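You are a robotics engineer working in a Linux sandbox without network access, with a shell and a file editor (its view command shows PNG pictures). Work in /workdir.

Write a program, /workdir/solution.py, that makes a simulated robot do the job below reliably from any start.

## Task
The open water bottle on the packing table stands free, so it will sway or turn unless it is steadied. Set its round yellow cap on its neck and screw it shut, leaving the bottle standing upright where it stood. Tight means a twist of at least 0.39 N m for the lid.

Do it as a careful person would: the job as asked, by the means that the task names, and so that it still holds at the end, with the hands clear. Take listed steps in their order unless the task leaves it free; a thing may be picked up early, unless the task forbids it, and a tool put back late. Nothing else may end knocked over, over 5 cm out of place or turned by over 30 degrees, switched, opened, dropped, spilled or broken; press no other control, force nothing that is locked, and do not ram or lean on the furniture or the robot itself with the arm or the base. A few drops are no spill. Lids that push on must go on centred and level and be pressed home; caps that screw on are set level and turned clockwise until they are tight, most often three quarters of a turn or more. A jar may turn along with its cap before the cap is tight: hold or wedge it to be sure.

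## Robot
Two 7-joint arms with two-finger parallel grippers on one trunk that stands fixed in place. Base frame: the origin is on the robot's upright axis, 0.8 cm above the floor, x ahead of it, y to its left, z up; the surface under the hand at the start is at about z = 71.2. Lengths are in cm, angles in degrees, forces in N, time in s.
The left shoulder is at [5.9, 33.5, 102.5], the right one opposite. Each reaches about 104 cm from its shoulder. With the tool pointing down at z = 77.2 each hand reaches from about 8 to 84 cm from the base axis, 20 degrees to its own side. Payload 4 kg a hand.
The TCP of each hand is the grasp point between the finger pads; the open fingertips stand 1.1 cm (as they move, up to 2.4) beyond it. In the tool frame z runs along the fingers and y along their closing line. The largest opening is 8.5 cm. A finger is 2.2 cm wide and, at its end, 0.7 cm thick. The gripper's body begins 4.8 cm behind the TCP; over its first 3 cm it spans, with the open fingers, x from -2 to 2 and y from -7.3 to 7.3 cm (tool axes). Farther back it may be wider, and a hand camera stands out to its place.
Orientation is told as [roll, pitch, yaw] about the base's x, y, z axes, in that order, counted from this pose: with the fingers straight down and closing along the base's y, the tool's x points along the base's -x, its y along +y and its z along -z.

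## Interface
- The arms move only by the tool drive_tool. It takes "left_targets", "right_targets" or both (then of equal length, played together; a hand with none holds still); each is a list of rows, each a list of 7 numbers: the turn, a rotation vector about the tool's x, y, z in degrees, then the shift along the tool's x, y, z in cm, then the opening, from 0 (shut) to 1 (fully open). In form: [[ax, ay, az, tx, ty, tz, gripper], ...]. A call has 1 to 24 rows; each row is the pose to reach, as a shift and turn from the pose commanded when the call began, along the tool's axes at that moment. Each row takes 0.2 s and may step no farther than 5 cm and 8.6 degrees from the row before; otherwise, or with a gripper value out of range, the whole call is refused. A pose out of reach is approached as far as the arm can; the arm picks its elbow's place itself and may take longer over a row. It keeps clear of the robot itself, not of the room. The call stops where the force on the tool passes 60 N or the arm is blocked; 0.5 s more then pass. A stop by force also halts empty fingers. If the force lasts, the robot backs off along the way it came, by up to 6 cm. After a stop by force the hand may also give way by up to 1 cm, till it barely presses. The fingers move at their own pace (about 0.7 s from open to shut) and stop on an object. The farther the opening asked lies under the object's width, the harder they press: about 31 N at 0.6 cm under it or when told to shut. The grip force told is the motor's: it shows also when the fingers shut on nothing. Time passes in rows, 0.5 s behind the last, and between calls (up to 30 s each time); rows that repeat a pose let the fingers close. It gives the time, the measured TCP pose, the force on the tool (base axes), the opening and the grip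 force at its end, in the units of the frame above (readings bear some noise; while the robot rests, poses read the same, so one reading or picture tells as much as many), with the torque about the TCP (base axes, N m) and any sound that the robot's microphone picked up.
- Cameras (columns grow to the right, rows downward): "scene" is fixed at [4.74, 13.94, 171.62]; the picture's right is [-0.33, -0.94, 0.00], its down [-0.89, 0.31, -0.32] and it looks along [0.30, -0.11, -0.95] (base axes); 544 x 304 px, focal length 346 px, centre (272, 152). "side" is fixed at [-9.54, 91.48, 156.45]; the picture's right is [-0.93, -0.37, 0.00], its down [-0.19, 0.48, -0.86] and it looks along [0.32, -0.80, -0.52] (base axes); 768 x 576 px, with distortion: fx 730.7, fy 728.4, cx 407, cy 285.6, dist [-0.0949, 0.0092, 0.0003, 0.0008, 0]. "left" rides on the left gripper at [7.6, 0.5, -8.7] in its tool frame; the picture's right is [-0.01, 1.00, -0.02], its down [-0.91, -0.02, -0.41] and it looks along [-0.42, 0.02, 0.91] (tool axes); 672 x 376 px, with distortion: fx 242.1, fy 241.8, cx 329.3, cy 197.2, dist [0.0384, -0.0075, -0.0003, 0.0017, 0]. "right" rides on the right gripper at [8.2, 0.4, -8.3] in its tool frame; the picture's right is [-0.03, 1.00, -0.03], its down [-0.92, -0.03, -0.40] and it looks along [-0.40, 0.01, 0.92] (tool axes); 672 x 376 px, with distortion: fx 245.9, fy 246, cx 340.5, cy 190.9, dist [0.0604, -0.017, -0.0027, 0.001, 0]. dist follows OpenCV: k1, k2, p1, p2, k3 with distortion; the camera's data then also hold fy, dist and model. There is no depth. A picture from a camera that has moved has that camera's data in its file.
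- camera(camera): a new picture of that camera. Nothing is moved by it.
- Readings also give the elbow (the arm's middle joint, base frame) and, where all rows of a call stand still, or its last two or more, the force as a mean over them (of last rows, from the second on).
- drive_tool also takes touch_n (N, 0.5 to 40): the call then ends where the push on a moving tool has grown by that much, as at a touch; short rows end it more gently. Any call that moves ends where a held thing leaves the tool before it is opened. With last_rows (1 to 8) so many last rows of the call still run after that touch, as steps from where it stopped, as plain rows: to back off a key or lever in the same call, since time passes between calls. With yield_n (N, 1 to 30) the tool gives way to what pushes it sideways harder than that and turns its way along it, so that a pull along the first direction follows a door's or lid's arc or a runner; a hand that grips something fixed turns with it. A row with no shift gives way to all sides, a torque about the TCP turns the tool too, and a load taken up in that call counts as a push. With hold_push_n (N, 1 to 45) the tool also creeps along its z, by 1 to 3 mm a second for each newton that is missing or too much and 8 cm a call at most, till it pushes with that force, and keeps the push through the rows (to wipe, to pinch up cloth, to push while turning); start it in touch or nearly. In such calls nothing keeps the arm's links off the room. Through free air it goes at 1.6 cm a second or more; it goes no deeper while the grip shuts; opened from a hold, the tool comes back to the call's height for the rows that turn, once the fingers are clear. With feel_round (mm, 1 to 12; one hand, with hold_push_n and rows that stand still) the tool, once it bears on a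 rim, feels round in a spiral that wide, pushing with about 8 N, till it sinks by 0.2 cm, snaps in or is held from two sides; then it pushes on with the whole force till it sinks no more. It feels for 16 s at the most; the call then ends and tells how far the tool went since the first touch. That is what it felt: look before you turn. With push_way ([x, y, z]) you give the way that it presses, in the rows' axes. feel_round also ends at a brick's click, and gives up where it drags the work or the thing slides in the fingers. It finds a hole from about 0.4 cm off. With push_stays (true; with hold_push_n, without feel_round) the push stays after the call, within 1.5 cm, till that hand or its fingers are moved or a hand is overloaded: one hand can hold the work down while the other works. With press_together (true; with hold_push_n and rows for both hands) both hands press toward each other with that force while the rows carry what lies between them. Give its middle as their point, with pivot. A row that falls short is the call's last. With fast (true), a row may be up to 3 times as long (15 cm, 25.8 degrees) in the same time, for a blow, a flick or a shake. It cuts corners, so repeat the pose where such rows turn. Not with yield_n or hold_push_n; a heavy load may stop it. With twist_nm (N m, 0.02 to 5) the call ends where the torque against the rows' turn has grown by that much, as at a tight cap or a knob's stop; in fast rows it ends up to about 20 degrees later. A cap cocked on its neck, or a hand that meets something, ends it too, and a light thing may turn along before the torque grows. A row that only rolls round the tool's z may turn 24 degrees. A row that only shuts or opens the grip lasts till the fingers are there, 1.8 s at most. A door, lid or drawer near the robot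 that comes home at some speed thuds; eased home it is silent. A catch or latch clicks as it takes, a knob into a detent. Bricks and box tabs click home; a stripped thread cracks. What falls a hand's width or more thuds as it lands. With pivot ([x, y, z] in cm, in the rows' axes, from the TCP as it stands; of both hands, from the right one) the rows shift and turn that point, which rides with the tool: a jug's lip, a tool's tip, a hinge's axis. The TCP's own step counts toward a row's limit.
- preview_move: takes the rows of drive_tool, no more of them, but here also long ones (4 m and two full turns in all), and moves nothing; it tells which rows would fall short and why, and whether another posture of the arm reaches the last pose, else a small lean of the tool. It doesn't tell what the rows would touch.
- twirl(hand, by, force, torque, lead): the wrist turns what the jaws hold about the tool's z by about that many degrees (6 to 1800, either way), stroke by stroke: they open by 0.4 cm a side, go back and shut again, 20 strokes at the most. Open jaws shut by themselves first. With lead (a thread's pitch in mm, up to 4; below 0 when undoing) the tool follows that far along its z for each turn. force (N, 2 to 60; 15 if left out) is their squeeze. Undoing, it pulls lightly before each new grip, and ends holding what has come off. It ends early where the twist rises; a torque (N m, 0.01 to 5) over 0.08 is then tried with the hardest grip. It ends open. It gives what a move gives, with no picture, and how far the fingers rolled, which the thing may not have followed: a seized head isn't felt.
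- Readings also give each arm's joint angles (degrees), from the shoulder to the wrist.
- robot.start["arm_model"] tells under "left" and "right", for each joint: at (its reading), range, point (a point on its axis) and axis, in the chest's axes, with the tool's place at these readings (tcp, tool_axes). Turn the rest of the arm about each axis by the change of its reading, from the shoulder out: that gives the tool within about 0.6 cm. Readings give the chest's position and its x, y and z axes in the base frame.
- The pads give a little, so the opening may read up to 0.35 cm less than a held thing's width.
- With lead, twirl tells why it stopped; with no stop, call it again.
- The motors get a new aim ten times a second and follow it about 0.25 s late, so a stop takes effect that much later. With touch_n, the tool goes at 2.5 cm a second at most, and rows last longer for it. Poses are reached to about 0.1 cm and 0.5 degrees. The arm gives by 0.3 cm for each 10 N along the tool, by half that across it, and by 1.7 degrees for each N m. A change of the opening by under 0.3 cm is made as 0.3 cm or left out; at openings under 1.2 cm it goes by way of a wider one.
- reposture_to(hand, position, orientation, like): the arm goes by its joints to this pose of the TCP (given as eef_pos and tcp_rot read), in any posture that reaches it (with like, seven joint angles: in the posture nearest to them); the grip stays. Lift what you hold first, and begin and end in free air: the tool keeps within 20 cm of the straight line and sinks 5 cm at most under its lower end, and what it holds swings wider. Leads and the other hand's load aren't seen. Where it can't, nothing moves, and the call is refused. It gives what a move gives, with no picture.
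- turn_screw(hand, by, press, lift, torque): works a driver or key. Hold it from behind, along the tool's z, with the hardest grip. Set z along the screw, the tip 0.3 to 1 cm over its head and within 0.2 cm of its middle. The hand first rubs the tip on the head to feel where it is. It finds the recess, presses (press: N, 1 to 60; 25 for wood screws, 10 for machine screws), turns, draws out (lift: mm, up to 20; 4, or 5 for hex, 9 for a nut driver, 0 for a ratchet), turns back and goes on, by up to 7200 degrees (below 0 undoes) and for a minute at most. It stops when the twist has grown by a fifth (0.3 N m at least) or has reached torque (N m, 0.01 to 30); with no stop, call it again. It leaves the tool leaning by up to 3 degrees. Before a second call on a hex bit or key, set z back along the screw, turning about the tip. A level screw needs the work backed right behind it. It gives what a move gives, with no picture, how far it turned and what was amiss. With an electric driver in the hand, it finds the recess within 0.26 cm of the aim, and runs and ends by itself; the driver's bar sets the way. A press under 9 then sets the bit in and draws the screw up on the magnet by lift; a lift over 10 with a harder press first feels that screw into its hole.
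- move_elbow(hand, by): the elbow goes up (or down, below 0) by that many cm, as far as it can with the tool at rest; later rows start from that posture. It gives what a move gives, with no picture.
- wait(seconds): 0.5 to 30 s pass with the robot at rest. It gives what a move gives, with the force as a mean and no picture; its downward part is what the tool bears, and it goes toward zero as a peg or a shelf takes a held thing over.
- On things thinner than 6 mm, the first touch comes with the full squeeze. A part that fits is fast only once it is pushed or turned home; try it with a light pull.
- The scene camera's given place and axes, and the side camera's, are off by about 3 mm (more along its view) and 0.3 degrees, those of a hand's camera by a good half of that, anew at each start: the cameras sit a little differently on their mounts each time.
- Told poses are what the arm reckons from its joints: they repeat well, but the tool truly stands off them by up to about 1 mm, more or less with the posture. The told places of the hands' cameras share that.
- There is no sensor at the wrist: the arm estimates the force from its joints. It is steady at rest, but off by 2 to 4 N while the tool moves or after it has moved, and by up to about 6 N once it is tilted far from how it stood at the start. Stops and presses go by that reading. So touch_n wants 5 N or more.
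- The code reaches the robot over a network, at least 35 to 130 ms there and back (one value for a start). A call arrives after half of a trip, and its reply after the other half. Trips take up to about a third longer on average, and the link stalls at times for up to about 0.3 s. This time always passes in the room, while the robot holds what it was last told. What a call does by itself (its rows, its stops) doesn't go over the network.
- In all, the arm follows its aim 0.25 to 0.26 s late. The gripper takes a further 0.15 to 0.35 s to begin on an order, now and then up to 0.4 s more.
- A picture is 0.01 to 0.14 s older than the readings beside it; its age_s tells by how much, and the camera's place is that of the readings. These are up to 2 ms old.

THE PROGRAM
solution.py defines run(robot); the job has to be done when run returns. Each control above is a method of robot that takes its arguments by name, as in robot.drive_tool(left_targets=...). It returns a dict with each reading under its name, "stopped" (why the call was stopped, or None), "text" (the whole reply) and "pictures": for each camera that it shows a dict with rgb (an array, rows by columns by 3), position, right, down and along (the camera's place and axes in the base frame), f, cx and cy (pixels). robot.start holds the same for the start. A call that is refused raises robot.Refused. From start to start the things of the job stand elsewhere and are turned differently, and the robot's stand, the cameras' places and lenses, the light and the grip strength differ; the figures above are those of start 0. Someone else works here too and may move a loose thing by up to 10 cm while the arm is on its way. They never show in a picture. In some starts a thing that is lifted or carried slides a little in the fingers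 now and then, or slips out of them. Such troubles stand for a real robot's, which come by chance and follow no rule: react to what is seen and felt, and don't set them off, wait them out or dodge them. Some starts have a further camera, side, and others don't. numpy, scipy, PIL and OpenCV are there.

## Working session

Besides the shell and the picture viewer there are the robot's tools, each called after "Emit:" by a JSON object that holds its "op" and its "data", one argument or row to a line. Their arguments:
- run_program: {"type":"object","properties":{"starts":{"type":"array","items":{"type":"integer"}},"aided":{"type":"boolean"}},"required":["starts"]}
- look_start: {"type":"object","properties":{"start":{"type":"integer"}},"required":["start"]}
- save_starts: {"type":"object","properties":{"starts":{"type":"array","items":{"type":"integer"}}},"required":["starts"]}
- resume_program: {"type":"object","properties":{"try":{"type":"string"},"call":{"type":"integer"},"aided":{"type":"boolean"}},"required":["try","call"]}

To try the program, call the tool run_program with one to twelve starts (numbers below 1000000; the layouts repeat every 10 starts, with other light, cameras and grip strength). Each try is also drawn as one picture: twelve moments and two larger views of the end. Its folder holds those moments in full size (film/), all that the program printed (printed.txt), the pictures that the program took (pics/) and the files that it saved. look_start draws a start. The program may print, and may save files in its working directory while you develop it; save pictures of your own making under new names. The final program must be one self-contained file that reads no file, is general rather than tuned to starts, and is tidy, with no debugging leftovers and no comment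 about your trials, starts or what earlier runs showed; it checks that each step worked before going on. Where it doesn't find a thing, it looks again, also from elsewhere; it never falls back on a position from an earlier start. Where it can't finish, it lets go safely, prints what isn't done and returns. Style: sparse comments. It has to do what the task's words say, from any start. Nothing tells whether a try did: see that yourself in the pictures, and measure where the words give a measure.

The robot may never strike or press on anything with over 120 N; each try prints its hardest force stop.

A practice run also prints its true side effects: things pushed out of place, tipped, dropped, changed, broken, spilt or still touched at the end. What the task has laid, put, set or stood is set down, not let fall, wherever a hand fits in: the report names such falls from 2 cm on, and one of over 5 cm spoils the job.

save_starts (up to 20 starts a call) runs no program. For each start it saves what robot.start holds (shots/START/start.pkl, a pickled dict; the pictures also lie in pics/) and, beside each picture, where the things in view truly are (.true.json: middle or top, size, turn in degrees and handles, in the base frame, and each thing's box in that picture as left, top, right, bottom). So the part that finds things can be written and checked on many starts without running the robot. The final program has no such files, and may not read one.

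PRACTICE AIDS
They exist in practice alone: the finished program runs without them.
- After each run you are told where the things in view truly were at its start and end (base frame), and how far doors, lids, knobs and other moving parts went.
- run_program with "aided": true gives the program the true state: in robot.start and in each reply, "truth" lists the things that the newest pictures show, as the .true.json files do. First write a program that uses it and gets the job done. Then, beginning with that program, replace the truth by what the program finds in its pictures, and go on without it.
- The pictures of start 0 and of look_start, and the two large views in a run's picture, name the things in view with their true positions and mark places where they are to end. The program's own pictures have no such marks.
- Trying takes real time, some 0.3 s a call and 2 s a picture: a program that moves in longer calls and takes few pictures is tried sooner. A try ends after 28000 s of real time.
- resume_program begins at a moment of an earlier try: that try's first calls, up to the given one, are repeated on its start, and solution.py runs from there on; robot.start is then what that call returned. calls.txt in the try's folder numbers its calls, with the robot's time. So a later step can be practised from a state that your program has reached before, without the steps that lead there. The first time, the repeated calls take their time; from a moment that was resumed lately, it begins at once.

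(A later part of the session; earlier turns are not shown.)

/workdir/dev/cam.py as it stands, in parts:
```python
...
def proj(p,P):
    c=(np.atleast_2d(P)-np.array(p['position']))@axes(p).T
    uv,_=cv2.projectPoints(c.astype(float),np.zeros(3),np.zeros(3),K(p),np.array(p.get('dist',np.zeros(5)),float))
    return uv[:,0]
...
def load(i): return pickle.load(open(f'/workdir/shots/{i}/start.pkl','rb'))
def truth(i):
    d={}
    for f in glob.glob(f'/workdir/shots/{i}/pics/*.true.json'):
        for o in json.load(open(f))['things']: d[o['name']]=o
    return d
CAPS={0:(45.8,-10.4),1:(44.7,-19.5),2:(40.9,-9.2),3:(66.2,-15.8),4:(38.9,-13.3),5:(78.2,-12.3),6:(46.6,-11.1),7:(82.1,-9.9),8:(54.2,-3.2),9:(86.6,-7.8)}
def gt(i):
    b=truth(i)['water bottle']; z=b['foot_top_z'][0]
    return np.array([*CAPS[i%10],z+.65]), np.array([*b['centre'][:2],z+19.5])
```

View /workdir/dev/s.png

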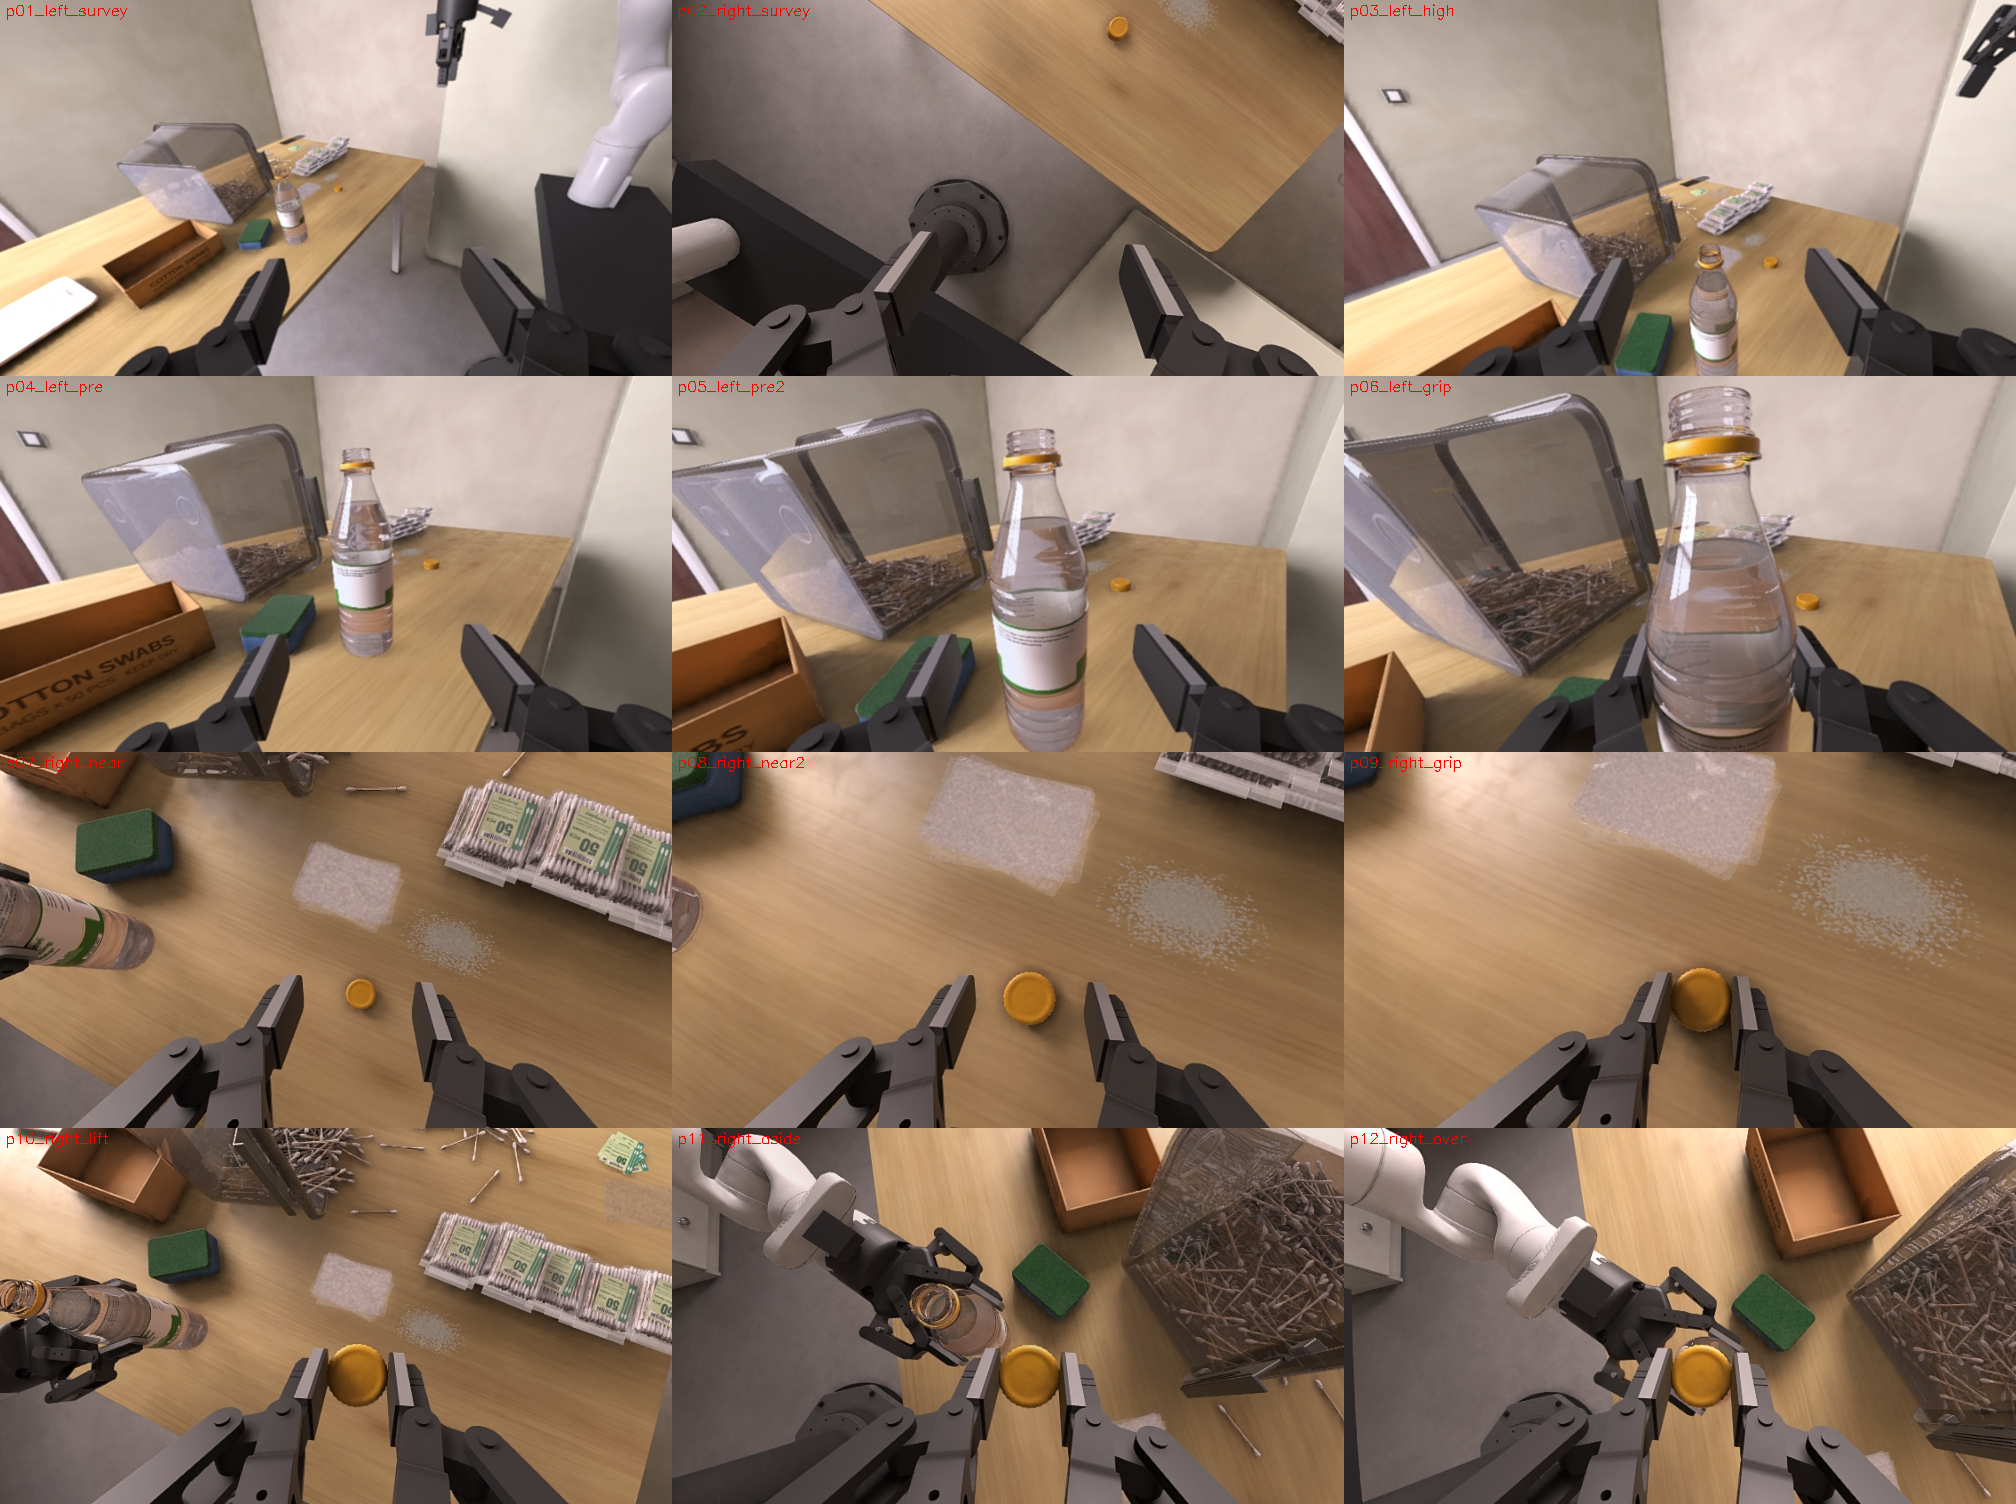

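View /workdir/start0/pics/000_scene.png

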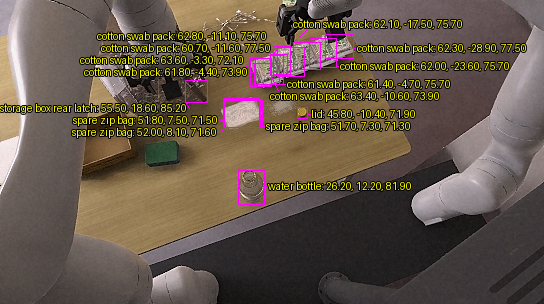

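```bash
cd /workdir && for s in 5 0 9 12; do echo == $s; grep -E " left p=|phi" runs/011_start$s/printed.txt | head -9 | sed -E 's/F=.*o=/o=/' | cut -c1-200; done; python -c "
import pickle,numpy as np
for i in range(40):
    s=pickle.load(open(f'shots/{i}/start.pkl','rb'))
    print(i,np.round(s['left_joint angles']).astype(int),np.round(s['left_eef_pos']).astype(int),np.round(s['right_joint angles']).astype(int),np.round(s['right_eef_pos']).astype(int),list(s['pictures']))
print(s['arm_model']); print(s.keys())
"
```

```text
== 5
survey t=5.4 left p=[36.02, 43.98, 107.0] rot=[0.3, 80.1, 120.4] err=[ 0.02 -0.02  0.  ] [-0.1 -0.   0.1] o=8.53 g=0.1 q=[-68, 32, 1, 113, -52, 102, 153] stop=None
elbow t=6.2 left p=[36.01, 43.97, 106.99] rot=[0.5, 79.9, 120.5] err=[ 0.01 -0.03 -0.01] [0.  0.1 0. ] o=8.53 g=0.1 q=[-68, 32, 1, 113, -52, 102, 153] stop=None
phi -50 [[53. 82.]
 t=13.9 left p=[64.15, 27.12, 101.73] rot=[44.3, 90.0, 174.0] err=[-0.07 -0.04 -0.07] [-0.  -0.  -0.3] o=8.53 g=0.1 q=[-36, 49, -15, 111, -100, 74, 161] stop=None
 t=15.9 left p=[64.24, 27.13, 82.72] rot=[41.1, 90.0, 170.8] err=[ 0.02 -0.03 -0.08] [-0.  -0.  -0.3] o=8.53 g=0.0 q=[-21, 74, 6, 103, -108, 94, 175] stop=None
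elbow t=16.9 left p=[64.26, 27.12, 82.79] rot=[29.1, 90.0, 158.9] err=[ 0.04 -0.04 -0.01] [-0.  -0.  -0.2] o=8.53 g=0.1 q=[-21, 74, 6, 103, -108, 94, 175] stop=None
 t=18.3 left p=[70.63, 19.44, 82.79] rot=[54.3, 90.0, -175.9] err=[-0.01 -0.06 -0.01] [-0.   0.  -0.2] o=8.53 g=0.0 q=[-13, 74, 0, 96, -117, 86, 171] stop=None
 t=20.1 left p=[74.47, 14.85, 82.74] rot=[39.8, 90.0, 169.5] err=[-0.03 -0.05 -0.06] [-0.   0.  -0.3] o=8.53 g=0.0 q=[-8, 75, -2, 89, -121, 80, 168] stop=None
grip t=21.3 left p=[74.5, 14.89, 82.78] rot=[48.6, 89.9, 178.4] err=[ 0.   -0.01 -0.02] [ 0.   0.1 -0.2] o=5.95 g=5.8 q=[-8, 75, -2, 89, -121, 80, 168] stop=None
== 0
survey t=5.4 left p=[36.05, 44.01, 107.02] rot=[0.2, 80.3, 120.5] err=[0.05 0.01 0.02] [-0.3 -0.1  0.3] o=8.52 g=0.0 q=[-69, 32, 0, 114, -52, 102, 153] stop=None
elbow t=6.2 left p=[36.06, 43.99, 107.03] rot=[0.2, 80.1, 120.3] err=[ 0.06 -0.01  0.03] [-0.1 -0.   0.1] o=8.52 g=0.1 q=[-68, 32, 0, 113, -52, 102, 153] stop=None
phi -95 [[32. 76.]
 t=12.8 left p=[27.52, 28.12, 101.72] rot=[170.2, 89.9, -104.8] err=[-0.07 -0.02  0.02] [-0.1  0.   0. ] o=8.52 g=0.1 q=[-60, 47, -18, 124, -36, 91, 163] stop=None
 t=15.1 left p=[27.59, 28.13, 82.64] rot=[177.4, 89.9, -97.5] err=[-0.   -0.01 -0.06] [-0.1  0.   0.1] o=8.52 g=0.0 q=[-71, 82, -30, 114, -17, 67, 156] stop=None
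elbow t=16.6 left p=[27.59, 28.17, 82.69] rot=[166.5, 90.0, -108.5] err=[-0.    0.03 -0.01] [-0.  0. -0.] o=8.52 g=0.0 q=[-59, 77, -15, 114, -30, 74, 172] stop=None
 t=18.1 left p=[26.72, 18.15, 82.75] rot=[-167.5, 90.0, -82.8] err=[-0.   -0.03  0.05] [-0.   0.  -0.3] o=8.52 g=0.0 q=[-66, 90, -36, 125, -22, 46, 158] stop=None
 t=20.2 left p=[26.21, 12.2, 82.72] rot=[-85.6, 90.0, -0.9] err=[0.01 0.   0.02] [-0.  -0.  -0.3] o=8.52 g=0.0 q=[-64, 99, -43, 130, -18, 31, 152] stop=None
grip t=21.4 left p=[26.2, 12.23, 82.74] rot=[-165.0, 90.0, -80.3] err=[0.   0.03 0.04] [-0.   0.  -0.3] o=6.0 g=5.0 q=[-64, 99, -43, 130, -18, 31, 152] stop=None
== 9
survey t=5.4 left p=[35.99, 44.01, 107.03] rot=[0.4, 80.0, 120.5] err=[-0.01  0.01  0.03] [-0.   0.1  0.1] o=8.53 g=0.0 q=[-66, 32, 3, 114, -52, 103, 154] stop=None
elbow t=6.3 left p=[35.99, 44.01, 106.98] rot=[0.8, 80.0, 120.7] err=[-0.01  0.01 -0.02] [-0.1  0.1 -0.1] o=8.53 g=0.1 q=[-66, 32, 3, 113, -52, 103, 154] stop=None
phi -50 [[46. 87.]
 t=14.0 left p=[57.94, 19.45, 102.88] rot=[-95.4, 90.0, 34.6] err=[ 0.02 -0.01 -0.02] [-0. -0. -0.] o=8.53 g=0.0 q=[-30, 44, -17, 128, -110, 76, 175] stop=None
 t=16.0 left p=[58.13, 19.43, 87.58] rot=[33.9, 89.6, 163.6] err=[ 0.21 -0.03  3.68] [ 0.1  0.4 -0.3] o=8.53 g=0.0 q=[4, 71, 27, 122, -122, 117, 175] stop=None
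elbow t=17.0 left p=[58.12, 19.45, 87.61] rot=[32.5, 89.5, 162.3] err=[ 0.2  -0.01  3.71] [ 0.2  0.5 -0.2] o=8.53 g=0.0 q=[4, 71, 27, 123, -122, 117, 175] stop=None
 t=18.4 left p=[64.58, 11.72, 87.54] rot=[45.4, 89.5, 175.0] err=[ 0.24 -0.08  3.64] [ 0.   0.5 -0.4] o=8.53 g=0.0 q=[11, 68, 20, 113, -134, 104, 167] stop=None
 t=20.6 left p=[68.37, 7.16, 87.49] rot=[35.8, 89.5, 165.5] err=[ 0.17 -0.04  3.59] [ 0.1  0.5 -0.3] o=8.53 g=0.0 q=[15, 68, 17, 106, -140, 95, 163] stop=None
grip t=22.1 left p=[68.37, 7.15, 87.56] rot=[42.0, 89.4, 171.7] err=[ 0.17 -0.05  3.66] [ 0.1  0.6 -0.3] o=5.83 g=0.7 q=[15, 68, 17, 106, -140, 95, 163] stop=None
== 12
survey t=5.3 left p=[35.97, 43.97, 107.0] rot=[0.5, 80.1, 120.6] err=[-0.03 -0.03  0.  ] [-0.1  0.   0.1] o=8.51 g=0.1 q=[67, -54, 111, 115, -28, 70, 119] stop=None
elbow t=7.6 left p=[36.01, 44.01, 107.01] rot=[0.4, 79.9, 120.4] err=[0.01 0.01 0.01] [0.1 0.1 0. ] o=8.51 g=0.0 q=[90, -34, 154, 114, -45, 92, 145] stop=None
phi -50 [[30. 79.]
 t=13.6 left p=[27.88, 42.28, 103.08] rot=[-163.2, 89.7, -33.1] err=[-0.04  0.02 -0.02] [-0.2 -0.3  0.1] o=8.51 g=0.1 q=[65, -48, 146, 130, -36, 81, 156] stop=None
 t=15.6 left p=[27.88, 42.27, 84.02] rot=[-171.4, 89.7, -41.3] err=[-0.04  0.01 -0.08] [-0.2 -0.2  0.1] o=8.51 g=0.1 q=[59, -86, 143, 121, -12, 57, 149] stop=None
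elbow t=17.5 left p=[27.86, 42.26, 84.05] rot=[-128.9, 90.0, 1.2] err=[-0.06  0.   -0.05] [-0.  -0.   0.1] o=8.51 g=0.2 q=[76, -76, 164, 121, -31, 69, 175] stop=None
 t=18.9 left p=[34.34, 34.58, 84.09] rot=[-166.0, 89.8, -36.0] err=[-0.   -0.02 -0.01] [-0.1 -0.2 -0. ] o=8.51 g=0.0 q=[70, -91, 143, 131, -26, 38, 163] stop=None
 t=20.7 left p=[38.18, 30.01, 84.09] rot=[-167.5, 90.0, -37.5] err=[-0.02  0.01 -0.01] [-0. -0. -0.] o=8.51 g=0.0 q=[72, -103, 134, 135, -20, 21, 154] stop=None
grip t=21.8 left p=[38.18, 30.05, 84.1] rot=[-163.0, 89.9, -32.9] err=[-0.02  0.05  0.  ] [-0.1 -0.1  0.1] o=5.96 g=5.2 q=[72, -103, 134, 135, -20, 21, 154] stop=None
0 [ -6  11 -34  76   6  94 153] [ 42  20 115] [ 19  22 -20  67   7  92 142] [ 45  -9 112] ['scene', 'right', 'left', 'side']
1 [  33   17   43   86  -12   82 -169] [ 48  32 107] [ 11  21 -26  80   9  82 142] [ 45 -11 107] ['scene', 'right', 'left']
2 [   5   12   28   84   -6   85 -157] [ 44  44 110] [ 47  21   1  79   0  80 134] [ 38   0 106] ['scene', 'right', 'left', 'side']
3 [-32  31 -62  77  27  87 153] [ 51  30 106] [  2  18 -36  76  11  89 144] [ 44 -14 111] ['scene', 'right', 'left']
4 [  0   5 -18  83   2  92 162] [ 40  24 115] [  8  18 -30  72   9  92 144] [ 44 -13 113] ['scene', 'right', 'left']
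5 [ -3   9 -26  84   4  88 157] [ 41  21 112] [  9  20 -30  78  10  85 142] [ 44 -12 108] ['scene', 'right', 'left', 'side']
6 [  3  19 -36  72  11  93 143] [ 44  14 113] [-44  32 -81  87  32  88 143] [ 46 -29 107] ['scene', 'right', 'left', 'side']
7 [  6  10 -19  75   3  95 156] [ 42  19 116] [-10  15 -41  89  10  80 148] [ 42 -19 107] ['scene', 'right', 'left', 'side']
8 [-10  15 -43  78  10  91 148] [ 42  18 113] [  3  20 -35  80  11  84 142] [ 44 -13 108] ['scene', 'right', 'left', 'side']
9 [ -8  17 -24  83   7  82 164] [ 48  26 107] [ -3  20 -42  80  13  85 141] [ 44 -14 109] ['scene', 'right', 'left', 'side']
10 [-50  23 -92  88  23  93 139] [ 39  25 112] [ 36  10  -2  77   0  93 142] [ 36 -10 115] ['scene', 'right', 'left']
11 [-16  22 -42  81  15  83 155] [ 49  24 107] [ 15  21 -24  72   9  89 142] [ 45 -10 110] ['scene', 'right', 'left']
12 [112 -27  80  79  27 104 154] [ 41  36 117] [ 49  24   0  76   0  81 131] [ 37   3 105] ['scene', 'right', 'left']
13 [-15  17 -51  84  13  84 144] [ 42  18 109] [  7  19 -31  71  10  93 144] [ 44 -13 113] ['scene', 'right', 'left']
14 [-51  23 -96  81  24 100 139] [ 38  26 116] [ 40  13  -1  75   0  92 139] [ 37  -6 114] ['scene', 'right', 'left']
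15 [-38  19 -78  80  19  96 142] [ 40  22 115] [ 13  19 -24  69   8  93 144] [ 45 -12 113] ['scene', 'right', 'left', 'side']
16 [  8  16 -24  79   7  87 148] [ 44  15 110] [129 -40  80  88  39  98 135] [ 45 -31 109] ['scene', 'right', 'left', 'side']
17 [ 28   5  -6  79   0  97 146] [ 35  14 117] [ -2  19 -41  81  13  84 142] [ 44 -14 108] ['scene', 'right', 'left', 'side']
18 [-24   9 -48  80   7  94 157] [ 40  23 116] [-11  14 -41  88   9  81 149] [ 42 -19 108] ['scene', 'right', 'left', 'side']
19 [ 10  15 -22  72   6  94 149] [ 43  15 114] [ 34   6  -1  80   0  94 145] [ 35 -13 116] ['scene', 'right', 'left']
20 [112 -19  77  88  18  96 146] [ 37  27 115] [ 18  21 -20  72   7  89 143] [ 45 -10 110] ['scene', 'right', 'left']
21 [134 -43  78  84  43 103 131] [ 46  29 110] [ 17  21 -21  68   7  93 143] [ 45 -10 113] ['scene', 'right', 'left']
22 [  -8   14   27   81   -7   86 -146] [ 43  52 110] [ 48  22   1  76   0  82 133] [ 38   1 107] ['scene', 'right', 'left']
23 [  8  10 -16  79   3  92 156] [ 42  19 114] [ -6  19 -44  81  13  85 142] [ 43 -15 109] ['scene', 'right', 'left']
24 [  32   26   59   80  -22   87 -155] [ 51  37 107] [  9  19 -28  70   9  93 144] [ 44 -13 113] ['scene', 'right', 'left']
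25 [-44  28 -92  88  28  93 132] [ 40  23 111] [  5  22 -35  82  12  80 140] [ 44 -12 106] ['scene', 'right', 'left', 'side']
26 [ 11  20 -27  79   9  83 143] [ 44  12 107] [-30  16 -65  80  14  93 147] [ 41 -21 114] ['scene', 'right', 'left', 'side']
27 [ -1  16 -34  84   9  83 147] [ 43  16 108] [  0  17 -35  79  10  87 146] [ 43 -15 110] ['scene', 'right', 'left', 'side']
28 [  2   8 -20  76   3  96 158] [ 41  21 116] [ -6  17 -43  72  11  95 146] [ 43 -17 115] ['scene', 'right', 'left', 'side']
29 [-25  21 -65  88  19  83 139] [ 42  19 107] [-34  22 -77  85  22  90 138] [ 41 -21 111] ['scene', 'right', 'left']
30 [  2  10 -22  77   4  94 157] [ 41  20 116] [ 13  19 -24  69   8  94 145] [ 44 -12 113] ['scene', 'right', 'left']
31 [-37  24 -64  85  21  84 153] [ 46  29 107] [ 18  22 -21  72   8  87 142] [ 45  -9 109] ['scene', 'right', 'left']
32 [  -6   28   40   70  -18   88 -137] [ 49  57 107] [ 54  24   8  72  -3  84 134] [ 37   3 107] ['scene', 'right', 'left']
33 [-23  27 -56  81  22  84 147] [ 49  24 106] [ 14  21 -25  79   9  81 142] [ 45 -10 106] ['scene', 'right', 'left']
34 [ -62   23 -101   89   23   95  142] [ 37  28 114] [ 40  13   0  73   0  94 140] [ 37  -7 115] ['scene', 'right', 'left']
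35 [-27  28 -62  82  25  85 146] [ 48  25 106] [ 10  20 -28  79   9  84 143] [ 44 -12 108] ['scene', 'right', 'left', 'side']
36 [ 14  21 -26  74   9  87 142] [ 45  10 109] [130 -23  85  81  23 100 138] [ 40 -23 116] ['scene', 'right', 'left', 'side']
37 [-16  28 -51  79  21  83 147] [ 50  21 106] [-24  23 -69  82  21  89 136] [ 42 -18 110] ['scene', 'right', 'left', 'side']
38 [-10  18 -49  75  13  93 144] [ 43  17 113] [-27  21 -66  90  19  82 139] [ 42 -19 107] ['scene', 'right', 'left', 'side']
39 [  9   6  -9  82   1  92 162] [ 40  23 114] [ 32   9  -6  77   1  94 142] [ 36 -10 115] ['scene', 'right', 'left', 'side']
{'left': {'at': [8.74, 6.1, -9.37, 82.15, 1.11, 91.84, 162.01], 'range': [[-175.0, 175.0], [-126.0, 126.0], [-175.0, 175.0], [2.0, 145.0], [-175.0, 175.0], [-117.0, 117.0], [-175.0, 175.0]], 'point': [[6.0, 33.0, -12.84], [6.08, 33.53, 0.0], [8.39, 33.82, 20.92], [10.4, 32.88, 41.85], [30.01, 25.82, 42.53], [40.08, 22.53, 42.86], [40.08, 22.55, 26.12]], 'axis': [[0.0, 0.0, -1.0], [0.1519, 0.9884, 0.0], [0.1051, -0.0162, 0.9943], [0.3099, 0.9506, -0.0173], [0.9504, -0.3093, 0.0319], [0.3094, 0.9509, 0.0021], [0.0004, 0.0021, -1.0]], 'slides': [False, False, False, False, False, False, False], 'tcp': [40.08, 22.58, 11.91], 'tool_axes': [[-1.0, 0.0007, -0.0004], [0.0007, 1.0, 0.0021], [0.0004, 0.0021, -1.0]]}, 'right': {'at': [32.07, 9.09, -5.9, 77.43, 0.91, 93.46, 142.13], 'range': [[-175.0, 175.0], [-126.0, 126.0], [-175.0, 175.0], [2.0, 145.0], [-175.0, 175.0], [-117.0, 117.0], [-175.0, 175.0]], 'point': [[6.0, -33.0, -12.84], [6.29, -33.46, 0.0], [9.44, -32.23, 20.77], [11.87, -29.96, 41.56], [27.9, -16.7, 42.85], [36.24, -10.2, 43.5], [36.24, -10.17, 26.75]], 'axis': [[0.0, 0.0, 1.0], [-0.5309, 0.8474, 0.0], [-0.1339, -0.0839, -0.9874], [-0.6142, 0.789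, 0.0163], [-0.7882, -0.6123, -0.0614], [-0.6135, 0.7897, 0.0005], [-0.0005, -0.001, 1.0]], 'slides': [False, False, False, False, False, False, False], 'tcp': [36.25, -10.15, 12.55], 'tool_axes': [[-1.0, 0.0004, -0.0005], [0.0004, 1.0, 0.001], [0.0005, 0.001, -1.0]]}}
dict_keys(['stopped', 'text', 'time', 'left_eef_pos', 'left_tcp_rot', 'left_ft_force', 'left_torque', 'left_opening', 'left_finger_force', 'left_joint angles', 'left_elbow', 'right_eef_pos', 'right_tcp_rot', 'right_ft_force', 'right_torque', 'right_opening', 'right_finger_force', 'right_joint angles', 'right_elbow', 'chest position', 'chest axes', 'pictures', 'arm_model'])
```

```bash
cd /workdir && cat > dev/kin.py <<'EOF'
import numpy as np, pickle
from scipy.spatial.transform import Rotation as Rot
from scipy.optimize import least_squares
R0 = np.diag([-1., 1, -1]); Z=np.array([0,0,1.])
def att(h, lean): return Rot.from_euler('yz', [lean, h-180], degrees=True).as_matrix() @ R0
def u(h): return np.array([np.cos(np.radians(h)),np.sin(np.radians(h)),0])
class Arm:
    def __init__(s, st, h):
        m=st['arm_model'][h]; s.at=np.array(m['at']); s.rng=np.array(m['range']); c=np.array(st['chest position'])
        s.P=np.array(m['point'])+c; s.A=np.array(m['axis']); s.tcp=np.array(m['tcp'])+c; s.T=np.array(m['tool_axes']).T
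    def fk(s,q):
        Rs=Rot.from_rotvec(s.A*np.radians(q-s.at)[:,None]).as_matrix()
        R=np.eye(3); t=np.zeros(3)
        for i in range(7):
            if i==3: e=R@s.P[3]+t
            t=t+R@(s.P[i]-Rs[i]@s.P[i]); R=R@Rs[i]
        return R@s.tcp+t, R@s.T, e
    def ik(s,p,R,q0,q3):
        def f(q):
            a,B,_=s.fk(q); return np.r_[a-p,30*Rot.from_matrix(B@R.T).as_rotvec(),q[2]-q3]
        r=least_squares(f,q0); return r.x,r.cost
if __name__=='__main__':
    st=pickle.load(open('shots/0/start.pkl','rb')); A=Arm(st,'left')
    Bs=[(26.2,12.2),(34.2,18.3),(38.2,30),(53.8,15.4),(50.1,17.3),(74.5,14.9),(37.2,-4),(72.1,8),(47.7,5.2),(68.2,7.2)]
    for i,B in enumerate(Bs):
        az=np.degrees(np.arctan2(B[1]-33.3,B[0]-6)); print('layout',i,B,'az',round(az),'dist',round(np.hypot(B[1]-33.3,B[0]-6)))
        for dphi in (0,-15,-30,-45):
            out=''
            for back in (14,0):
              for q3 in (0,-25):
                q,c=A.ik(np.array([*B,83.])-back*u(az+dphi),att(az+dphi,90),np.array([-40,80,q3,110,-60,70,160.]),q3)
                out+=f" | {np.round(q).astype(int).tolist()} e{A.fk(q)[2][2]:.0f}{'!' if c>.01 else ''}"
            print('  ',round(az+dphi),out)
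EOF
python dev/kin.py
```

```text
layout 0 (26.2, 12.2) az -46 dist 29
   -46  | [-134, 93, 0, 143, 0, 34, 180] e101 | [-163, 100, -25, 143, 42, 50, 121] e95 | [-130, 129, 0, 154, -164, 14, 344] e76 | [-176, 140, -24, 156, -268, 62, 416] e70!
   -61  | [-95, 88, 0, 140, -34, 47, 204] e104 | [-122, 95, -25, 139, 8, 38, 148] e99 | [-51, 111, 0, 151, -87, 68, 261] e88 | [-103, 123, -25, 150, -164, 7, 323] e80
   -76  | [-68, 80, 0, 132, -41, 64, 200] e110 | [-91, 86, -25, 131, -17, 48, 166] e105 | [-36, 93, 0, 144, -77, 71, 234] e100 | [-66, 101, -25, 143, -72, 31, 221] e95
   -91  | [-49, 75, 0, 121, -41, 78, 190] e113 | [-70, 81, -25, 120, -24, 62, 165] e110 | [-26, 82, 0, 134, -67, 74, 213] e108 | [-50, 88, -25, 133, -55, 44, 194] e104
layout 1 (34.2, 18.3) az -28 dist 32
   -28  | [-152, 98, 0, 146, -1, 25, 181] e96 | [-185, 107, -25, 146, -127, -49, 289] e90 | [5, 132, 0, 154, -56, 152, 308] e74 | [-132, 140, -24, 156, -188, 31, 352] e70!
   -43  | [-107, 91, 0, 143, -45, 46, 215] e101 | [-136, 99, -25, 142, 6, 30, 150] e96 | [-50, 110, 0, 151, -90, 87, 261] e88 | [-100, 122, -25, 150, -121, 25, 280] e80
   -58  | [-80, 81, 0, 133, -48, 65, 205] e109 | [-104, 87, -25, 133, -25, 45, 172] e105 | [-45, 92, 0, 143, -83, 80, 234] e101 | [-74, 99, -25, 142, -83, 39, 228] e96
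   -73  | [-62, 75, 0, 121, -46, 79, 191] e113 | [-83, 81, -25, 120, -30, 61, 168] e110 | [-38, 81, 0, 133, -72, 79, 212] e109 | [-62, 87, -25, 132, -62, 48, 198] e105
layout 2 (38.2, 30) az -6 dist 32
   -6  | [-174, 100, 0, 147, -2, 23, 181] e95 | [-208, 108, -25, 146, -125, -49, 286] e89 | [-183, 139, 0, 154, -201, 25, 380] e71 | [-143, 140, -24, 156, -168, 34, 335] e70!
   -21  | [-128, 92, 0, 143, -47, 46, 217] e101 | [-157, 100, -25, 142, 5, 28, 151] e96 | [-68, 110, 0, 151, -90, 91, 260] e88 | [-118, 121, -25, 150, -118, 29, 277] e81
   -36  | [-101, 81, 0, 133, -49, 66, 206] e109 | [-125, 88, -25, 133, -27, 44, 174] e105 | [-65, 91, 0, 143, -83, 81, 233] e102 | [-94, 99, -25, 142, -84, 41, 229] e96
   -51  | [-83, 75, 0, 121, -47, 79, 192] e113 | [-104, 81, -25, 120, -31, 61, 168] e110 | [-59, 81, 0, 132, -73, 79, 211] e109 | [-83, 87, -25, 132, -63, 49, 198] e105
layout 3 (53.8, 15.4) az -21 dist 51
   -21  | [17, 117, 0, 152, -98, 177, 262] e83 | [-72, 138, -25, 152, -114, 76, 292] e71! | [20, 86, 0, 138, -179, 134, 181] e105 | [-7, 93, -25, 138, -149, 124, 226] e101
   -36  | [-37, 96, 0, 146, -98, 105, 241] e98 | [-70, 105, -25, 145, -106, 61, 250] e92 | [-1, 83, 0, 135, -137, 119, 205] e108 | [-26, 89, -25, 134, -128, 94, 228] e104
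   -51  | [-42, 79, 0, 131, -88, 89, 210] e110 | [-65, 85, -25, 130, -83, 57, 207] e106 | [-13, 77, 0, 126, -115, 100, 201] e112 | [-35, 83, -25, 125, -109, 72, 212] e108
   -66  | [-39, 74, 0, 112, -76, 89, 185] e114 | [-58, 79, -25, 111, -63, 64, 176] e111 | [-17, 74, 0, 113, -97, 91, 187] e114 | [-36, 79, -25, 113, -87, 65, 188] e111
layout 4 (50.1, 17.3) az -20 dist 47
   -20  | [-166, 141, 0, 154, -194, 25, 373] e70 | [-119, 140, -24, 156, -153, 40, 321] e70! | [19, 93, 0, 143, -178, 146, 182] e100 | [-11, 100, -25, 143, -137, 129, 240] e95
   -35  | [-55, 100, 0, 147, -90, 90, 248] e95 | [-90, 109, -25, 147, -101, 42, 253] e89 | [-6, 88, 0, 140, -128, 124, 216] e104 | [-33, 95, -25, 139, -121, 92, 238] e99
   -50  | [-51, 81, 0, 133, -81, 84, 213] e109 | [-75, 87, -25, 132, -75, 52, 206] e105 | [-18, 80, 0, 131, -109, 101, 209] e110 | [-42, 86, -25, 130, -105, 70, 218] e106
   -65  | [-45, 74, 0, 115, -70, 87, 189] e114 | [-65, 79, -25, 115, -57, 63, 177] e111 | [-22, 75, 0, 119, -93, 91, 193] e114 | [-42, 80, -25, 118, -84, 63, 193] e110
layout 5 (74.5, 14.9) az -15 dist 71
   -15  | [14, 79, 0, 130, -179, 119, 180] e110 | [-9, 85, -25, 130, -159, 113, 215] e106 | [15, 74, 0, 107, -180, 91, 180] e114 | [-4, 78, -25, 107, -168, 88, 205] e111
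   -30  | [-9, 76, 0, 124, -140, 106, 193] e112 | [-30, 82, -25, 123, -131, 85, 214] e109 | [4, 74, 0, 104, -153, 88, 179] e114 | [-14, 78, -25, 103, -144, 75, 200] e111
   -45  | [-21, 74, 0, 109, -114, 91, 182] e114 | [-39, 78, -25, 108, -104, 67, 190] e111 | [-5, 74, 0, 94, -130, 83, 171] e114 | [-21, 79, -25, 94, -118, 64, 184] e111
   -60  | [-24, 76, 0, 86, -95, 88, 162] e113 | [-40, 80, -25, 86, -78, 68, 161] e110 | [-9, 77, 0, 79, -109, 82, 158] e112 | [-23, 81, -25, 78, -92, 63, 161] e109
layout 6 (37.2, -4) az -50 dist 49
   -50  | [45, 125, 0, 153, -31, 170, 330] e79 | [-48, 140, -25, 155, -118, 73, 299] e71! | [49, 90, 0, 142, -179, 142, 181] e103 | [21, 97, -25, 141, -142, 127, 234] e98
   -65  | [-17, 99, 0, 147, -93, 97, 246] e96 | [-52, 108, -25, 146, -103, 50, 253] e90 | [26, 86, 0, 138, -132, 122, 211] e106 | [0, 92, -25, 137, -124, 94, 234] e101
   -80  | [-17, 80, 0, 132, -84, 86, 212] e109 | [-41, 87, -25, 132, -78, 54, 207] e105 | [14, 79, 0, 129, -111, 101, 206] e111 | [-9, 84, -25, 128, -107, 71, 216] e107
   -95  | [-13, 74, 0, 114, -72, 88, 188] e114 | [-32, 79, -25, 113, -60, 63, 177] e111 | [10, 74, 0, 117, -95, 91, 191] e114 | [-10, 80, -25, 116, -86, 64, 191] e110
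layout 7 (72.1, 8) az -21 dist 71
   -21  | [20, 79, 0, 130, -179, 120, 180] e110 | [-3, 85, -25, 130, -159, 114, 215] e106 | [20, 74, 0, 108, -180, 91, 180] e114 | [2, 78, -25, 107, -168, 88, 205] e111
   -36  | [-3, 76, 0, 124, -139, 106, 193] e112 | [-24, 82, -25, 124, -130, 85, 214] e109 | [9, 74, 0, 104, -153, 88, 179] e114 | [-9, 78, -25, 104, -144, 75, 200] e111
   -51  | [-15, 74, 0, 109, -114, 91, 182] e114 | [-33, 78, -25, 108, -104, 67, 191] e111 | [1, 74, 0, 95, -130, 83, 171] e114 | [-15, 79, -25, 94, -118, 64, 184] e111
   -66  | [-19, 76, 0, 87, -95, 88, 162] e113 | [-34, 80, -25, 86, -78, 68, 161] e110 | [-4, 77, 0, 79, -109, 82, 158] e112 | [-18, 81, -25, 79, -92, 63, 161] e109
layout 8 (47.7, 5.2) az -34 dist 50
   -34  | [30, 120, 0, 153, -57, 176, 303] e82 | [-59, 139, -25, 153, -114, 76, 294] e71! | [33, 87, 0, 139, -179, 137, 181] e105 | [6, 94, -25, 139, -147, 125, 229] e100
   -49  | [-27, 97, 0, 146, -96, 103, 243] e97 | [-60, 106, -25, 145, -105, 58, 251] e91 | [12, 83, 0, 136, -135, 120, 207] e107 | [-13, 90, -25, 135, -126, 94, 230] e103
   -64  | [-30, 80, 0, 131, -87, 88, 211] e110 | [-53, 86, -25, 130, -81, 56, 207] e106 | [0, 77, 0, 127, -114, 100, 202] e112 | [-22, 83, -25, 126, -109, 72, 213] e108
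   -79  | [-26, 74, 0, 113, -75, 88, 186] e114 | [-46, 79, -25, 112, -62, 64, 176] e111 | [-4, 74, 0, 114, -97, 91, 188] e114 | [-24, 79, -25, 114, -87, 65, 189] e111
layout 9 (68.2, 7.2) az -23 dist 67
   -23  | [22, 83, 0, 135, -179, 128, 181] e108 | [-3, 89, -25, 135, -154, 120, 221] e103 | [22, 74, 0, 113, -180, 97, 180] e114 | [3, 79, -25, 113, -166, 94, 206] e111
   -38  | [-4, 79, 0, 129, -135, 110, 199] e111 | [-27, 84, -25, 128, -127, 87, 220] e107 | [10, 74, 0, 110, -152, 93, 182] e114 | [-9, 78, -25, 109, -143, 80, 203] e111
   -53  | [-16, 74, 0, 114, -111, 93, 187] e114 | [-36, 79, -25, 113, -102, 68, 195] e111 | [1, 74, 0, 101, -129, 87, 176] e114 | [-16, 78, -25, 100, -118, 67, 189] e111
   -68  | [-19, 75, 0, 92, -93, 89, 167] e114 | [-35, 79, -25, 91, -77, 68, 165] e111 | [-3, 76, 0, 86, -108, 84, 163] e113 | [-18, 80, -25, 86, -92, 64, 167] e110
```

```bash
cd /workdir && cat > dev/top.py <<'EOF'
import sys; sys.path.insert(0,'dev')
from cam import *
from kin import u
ims=[]
for L in range(10):
    T={}
    for i in (L+30,L+20,L+10,L): T.update(truth(i))
    im=np.full((400,480,3),255,np.uint8); S=3
    px=lambda p:(int(270-p[1]*S),int(390-p[0]*S))
    zt=T['water bottle']['foot_top_z'][0]
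    for n,o in T.items():
        c=np.array(o['centre']); sz=o['size']; y=o['yaw']; top=o['foot_top_z'][1]-zt
        if top<2.5: continue
        a,b=u(y),u(y+90)
        pts=np.array([px(c+a*sz[0]/2*i+b*sz[1]/2*j) for i,j in((1,1),(1,-1),(-1,-1),(-1,1))])
        cv2.polylines(im,[pts],True,(0,0,255) if top>8 else (255,0,0),1)
        if L==0: print(n,o['centre'],sz,y,round(top,1),o.get('tilt'))
    B=np.array(T['water bottle']['centre']); az=np.degrees(np.arctan2(B[1]-33.3,B[0]-6))
    for d,col in((-42,(0,160,0)),(-30,(0,200,200))):
        for k in(-7,7): cv2.line(im,px(B+k*u(az+d+90)),px(B-50*u(az+d)+k*u(az+d+90)),col,1)
    cv2.circle(im,px(CAPS[L]),5,(0,180,255),-1)
    for y in(-33,33): cv2.circle(im,px((6,y)),5,(0,0,0),-1)
    cv2.putText(im,str(L),(5,20),0,.7,(0,0,0),2); ims.append(im)
ims+=[ims[0]*0]*2
cv2.imwrite('dev/s.png',np.vstack([np.hstack(ims[i:i+4]) for i in(0,4,8)]))
EOF
python dev/top.py
```

```text
water bottle [26.2, 12.2, 81.9] [6.4, 6.4, 21.3] 163.0 21.3 0Traceback (most recent call last):
  File "/workdir/dev/top.py", line 12, in <module>
    c=np.array(o['centre']); sz=o['size']; y=o['yaw']; top=o['foot_top_z'][1]-zt
                                ~^^^^^^^^
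KeyError: 'size'
```

View /workdir/dev/s.png

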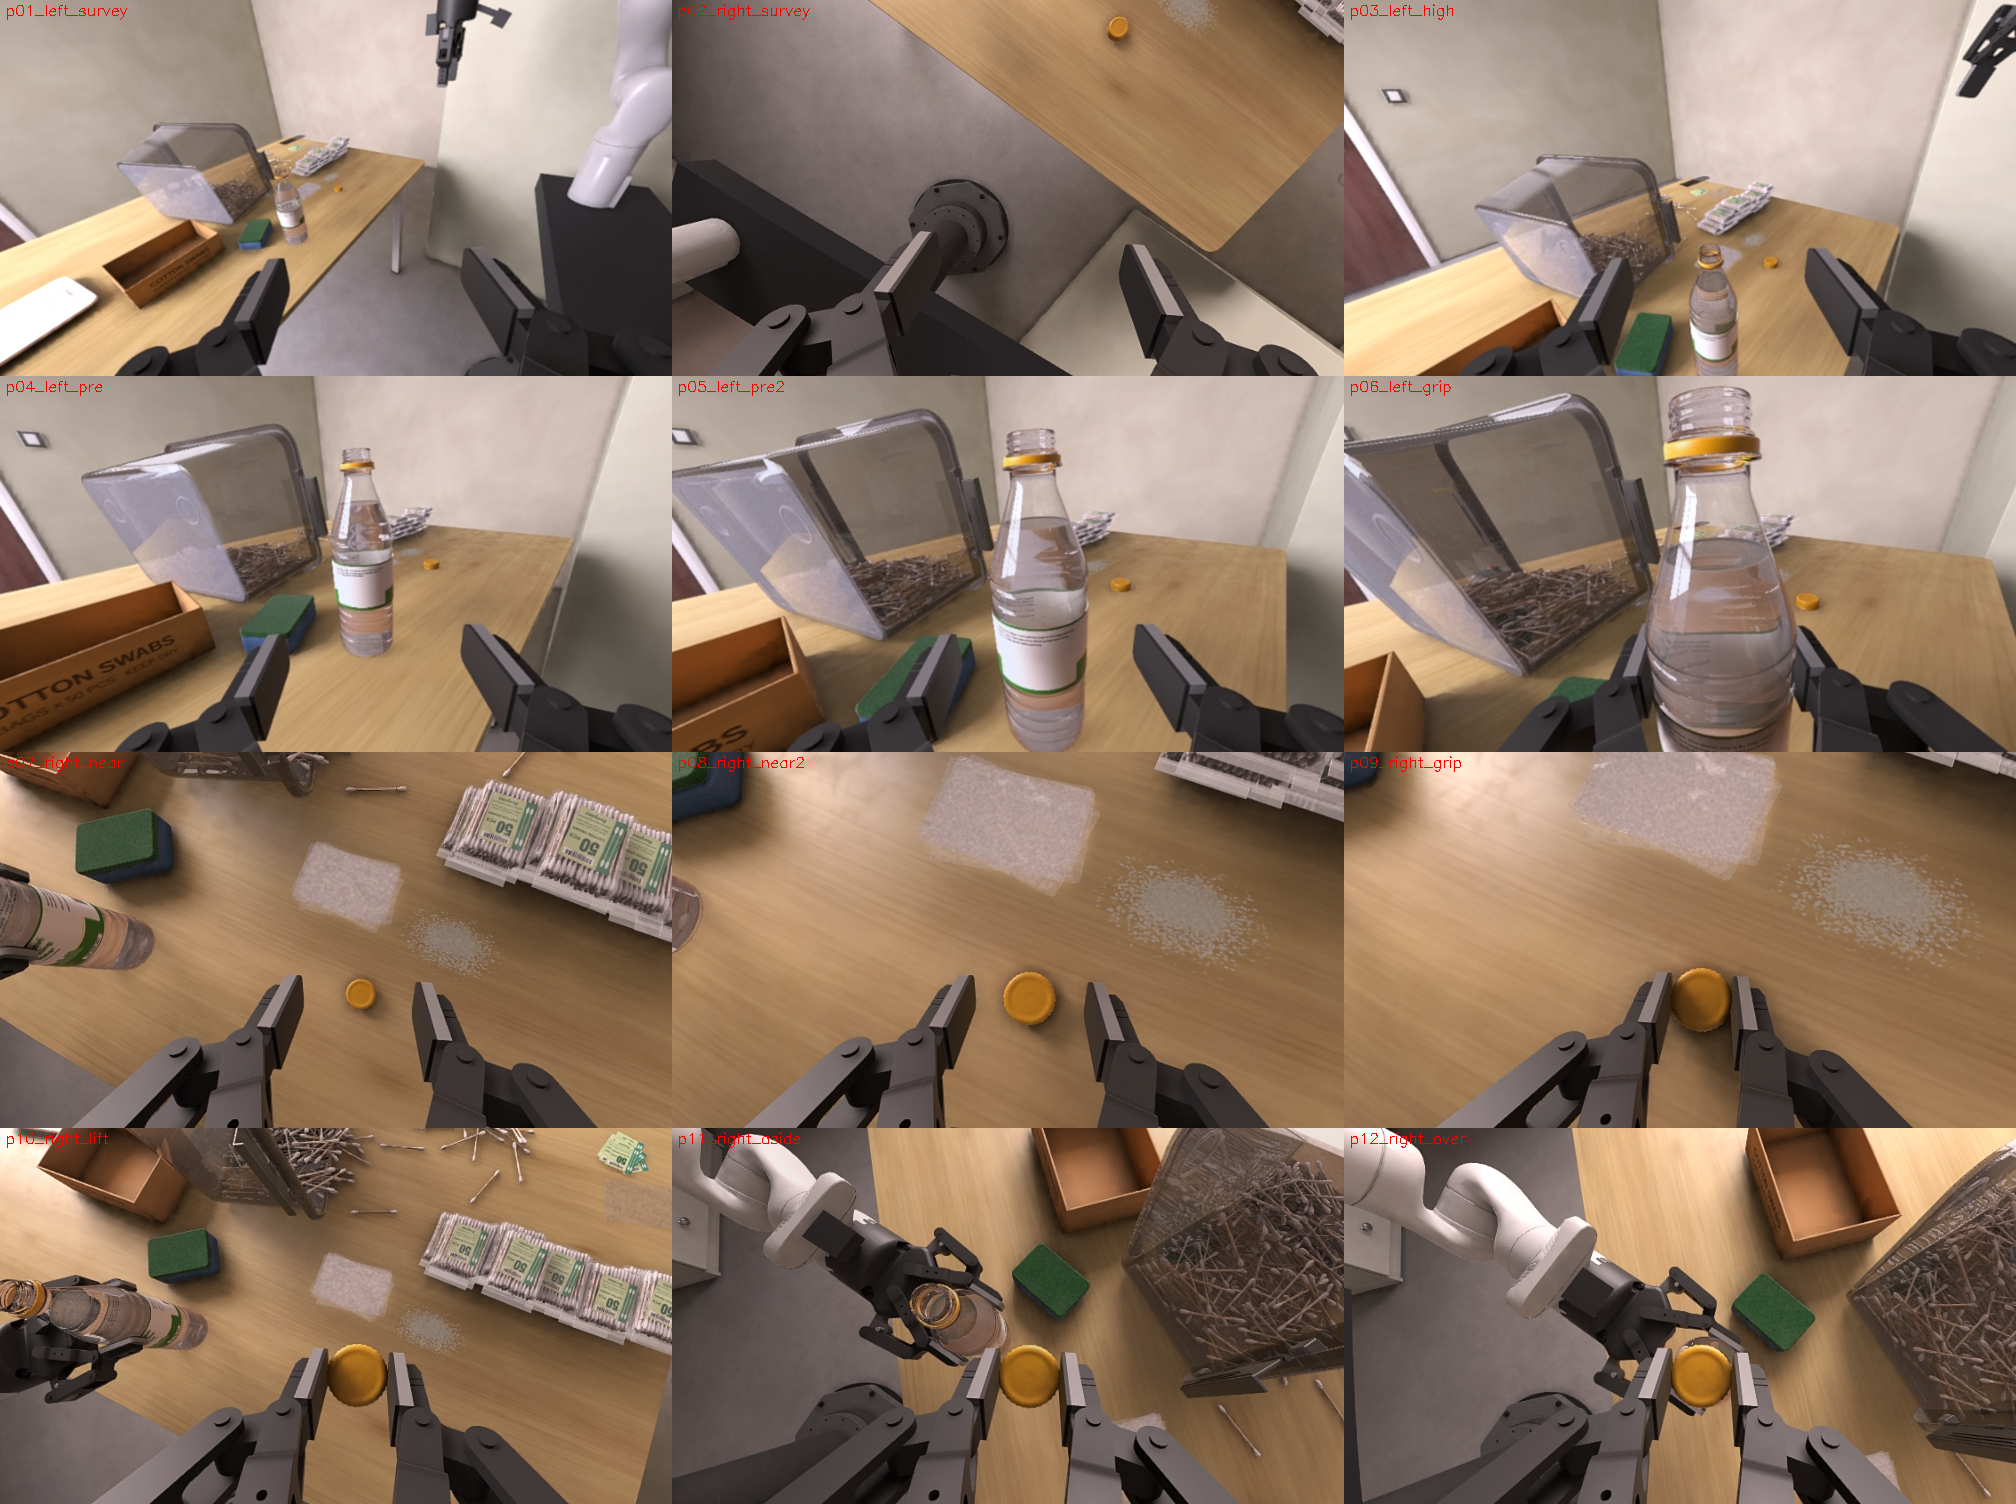

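```bash
cd /workdir && sed -i "s/        c=np.array(o\['centre'\]); sz/        if 'size' not in o: continue\n        c=np.array(o['centre']); sz/; /if L==0: print/d" dev/top.py && python dev/top.py && python -c "
import sys; sys.path.insert(0,'dev')
from cam import *
T=truth(5)
for n,o in T.items(): print(n,{k:v for k,v in o.items() if k in('centre','size','yaw','foot_top_z','top')})" | cut -c1-160 | head -30
```

```text
water bottle {'centre': [74.5, 14.9, 81.9], 'size': [6.4, 6.4, 21.3], 'yaw': -31.0, 'foot_top_z': [71.3, 92.6]}
```

```bash
cd /workdir && cat > dev/top.py <<'EOF'
import sys; sys.path.insert(0,'dev')
from cam import *
from kin import u
ims=[]; S=2.6; W,H=400,330
for L in range(10):
    acc=[]
    for i in (L,L+10,L+20,L+30):
        T=truth(i); zt=T['water bottle']['foot_top_z'][0]
        p=load(i)['pictures']['scene']
        cc,rr=np.meshgrid(np.arange(W),np.arange(H)); P=np.c_[((H-rr)/S).ravel(),((260-cc)/S).ravel(),np.full(W*H,zt+3)]
        uv=proj(p,P).reshape(H,W,2).astype(np.float32)
        acc.append(cv2.remap(p['rgb'][:,:,::-1].copy(),uv[...,0],uv[...,1],1))
    k=np.argmax([(a[...,2].astype(int)-a[...,0]>30).sum() for a in acc]); im=acc[k].copy()
    px=lambda p:(int(260-p[1]*S),int(H-p[0]*S))
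    B=np.array(T['water bottle']['centre']); az=np.degrees(np.arctan2(B[1]-33.3,B[0]-6))
    for d,col in ((-42,(0,255,0)),):
        for k in(-6,6): cv2.line(im,px(B+k*u(az+d+90)),px(B-50*u(az+d)+k*u(az+d+90)),col,1)
    cv2.circle(im,px(CAPS[L]),7,(0,0,255),1)
    for y in(-33,33): cv2.circle(im,px((6,y)),5,(255,0,0),-1)
    cv2.putText(im,str(L),(5,20),0,.7,(0,0,255),2); ims.append(im)
ims+=[ims[0]*0]*2
cv2.imwrite('dev/s.png',np.vstack([np.hstack(ims[i:i+4]) for i in(0,4,8)]))
EOF
python dev/top.py
```

```text
(no output)
```

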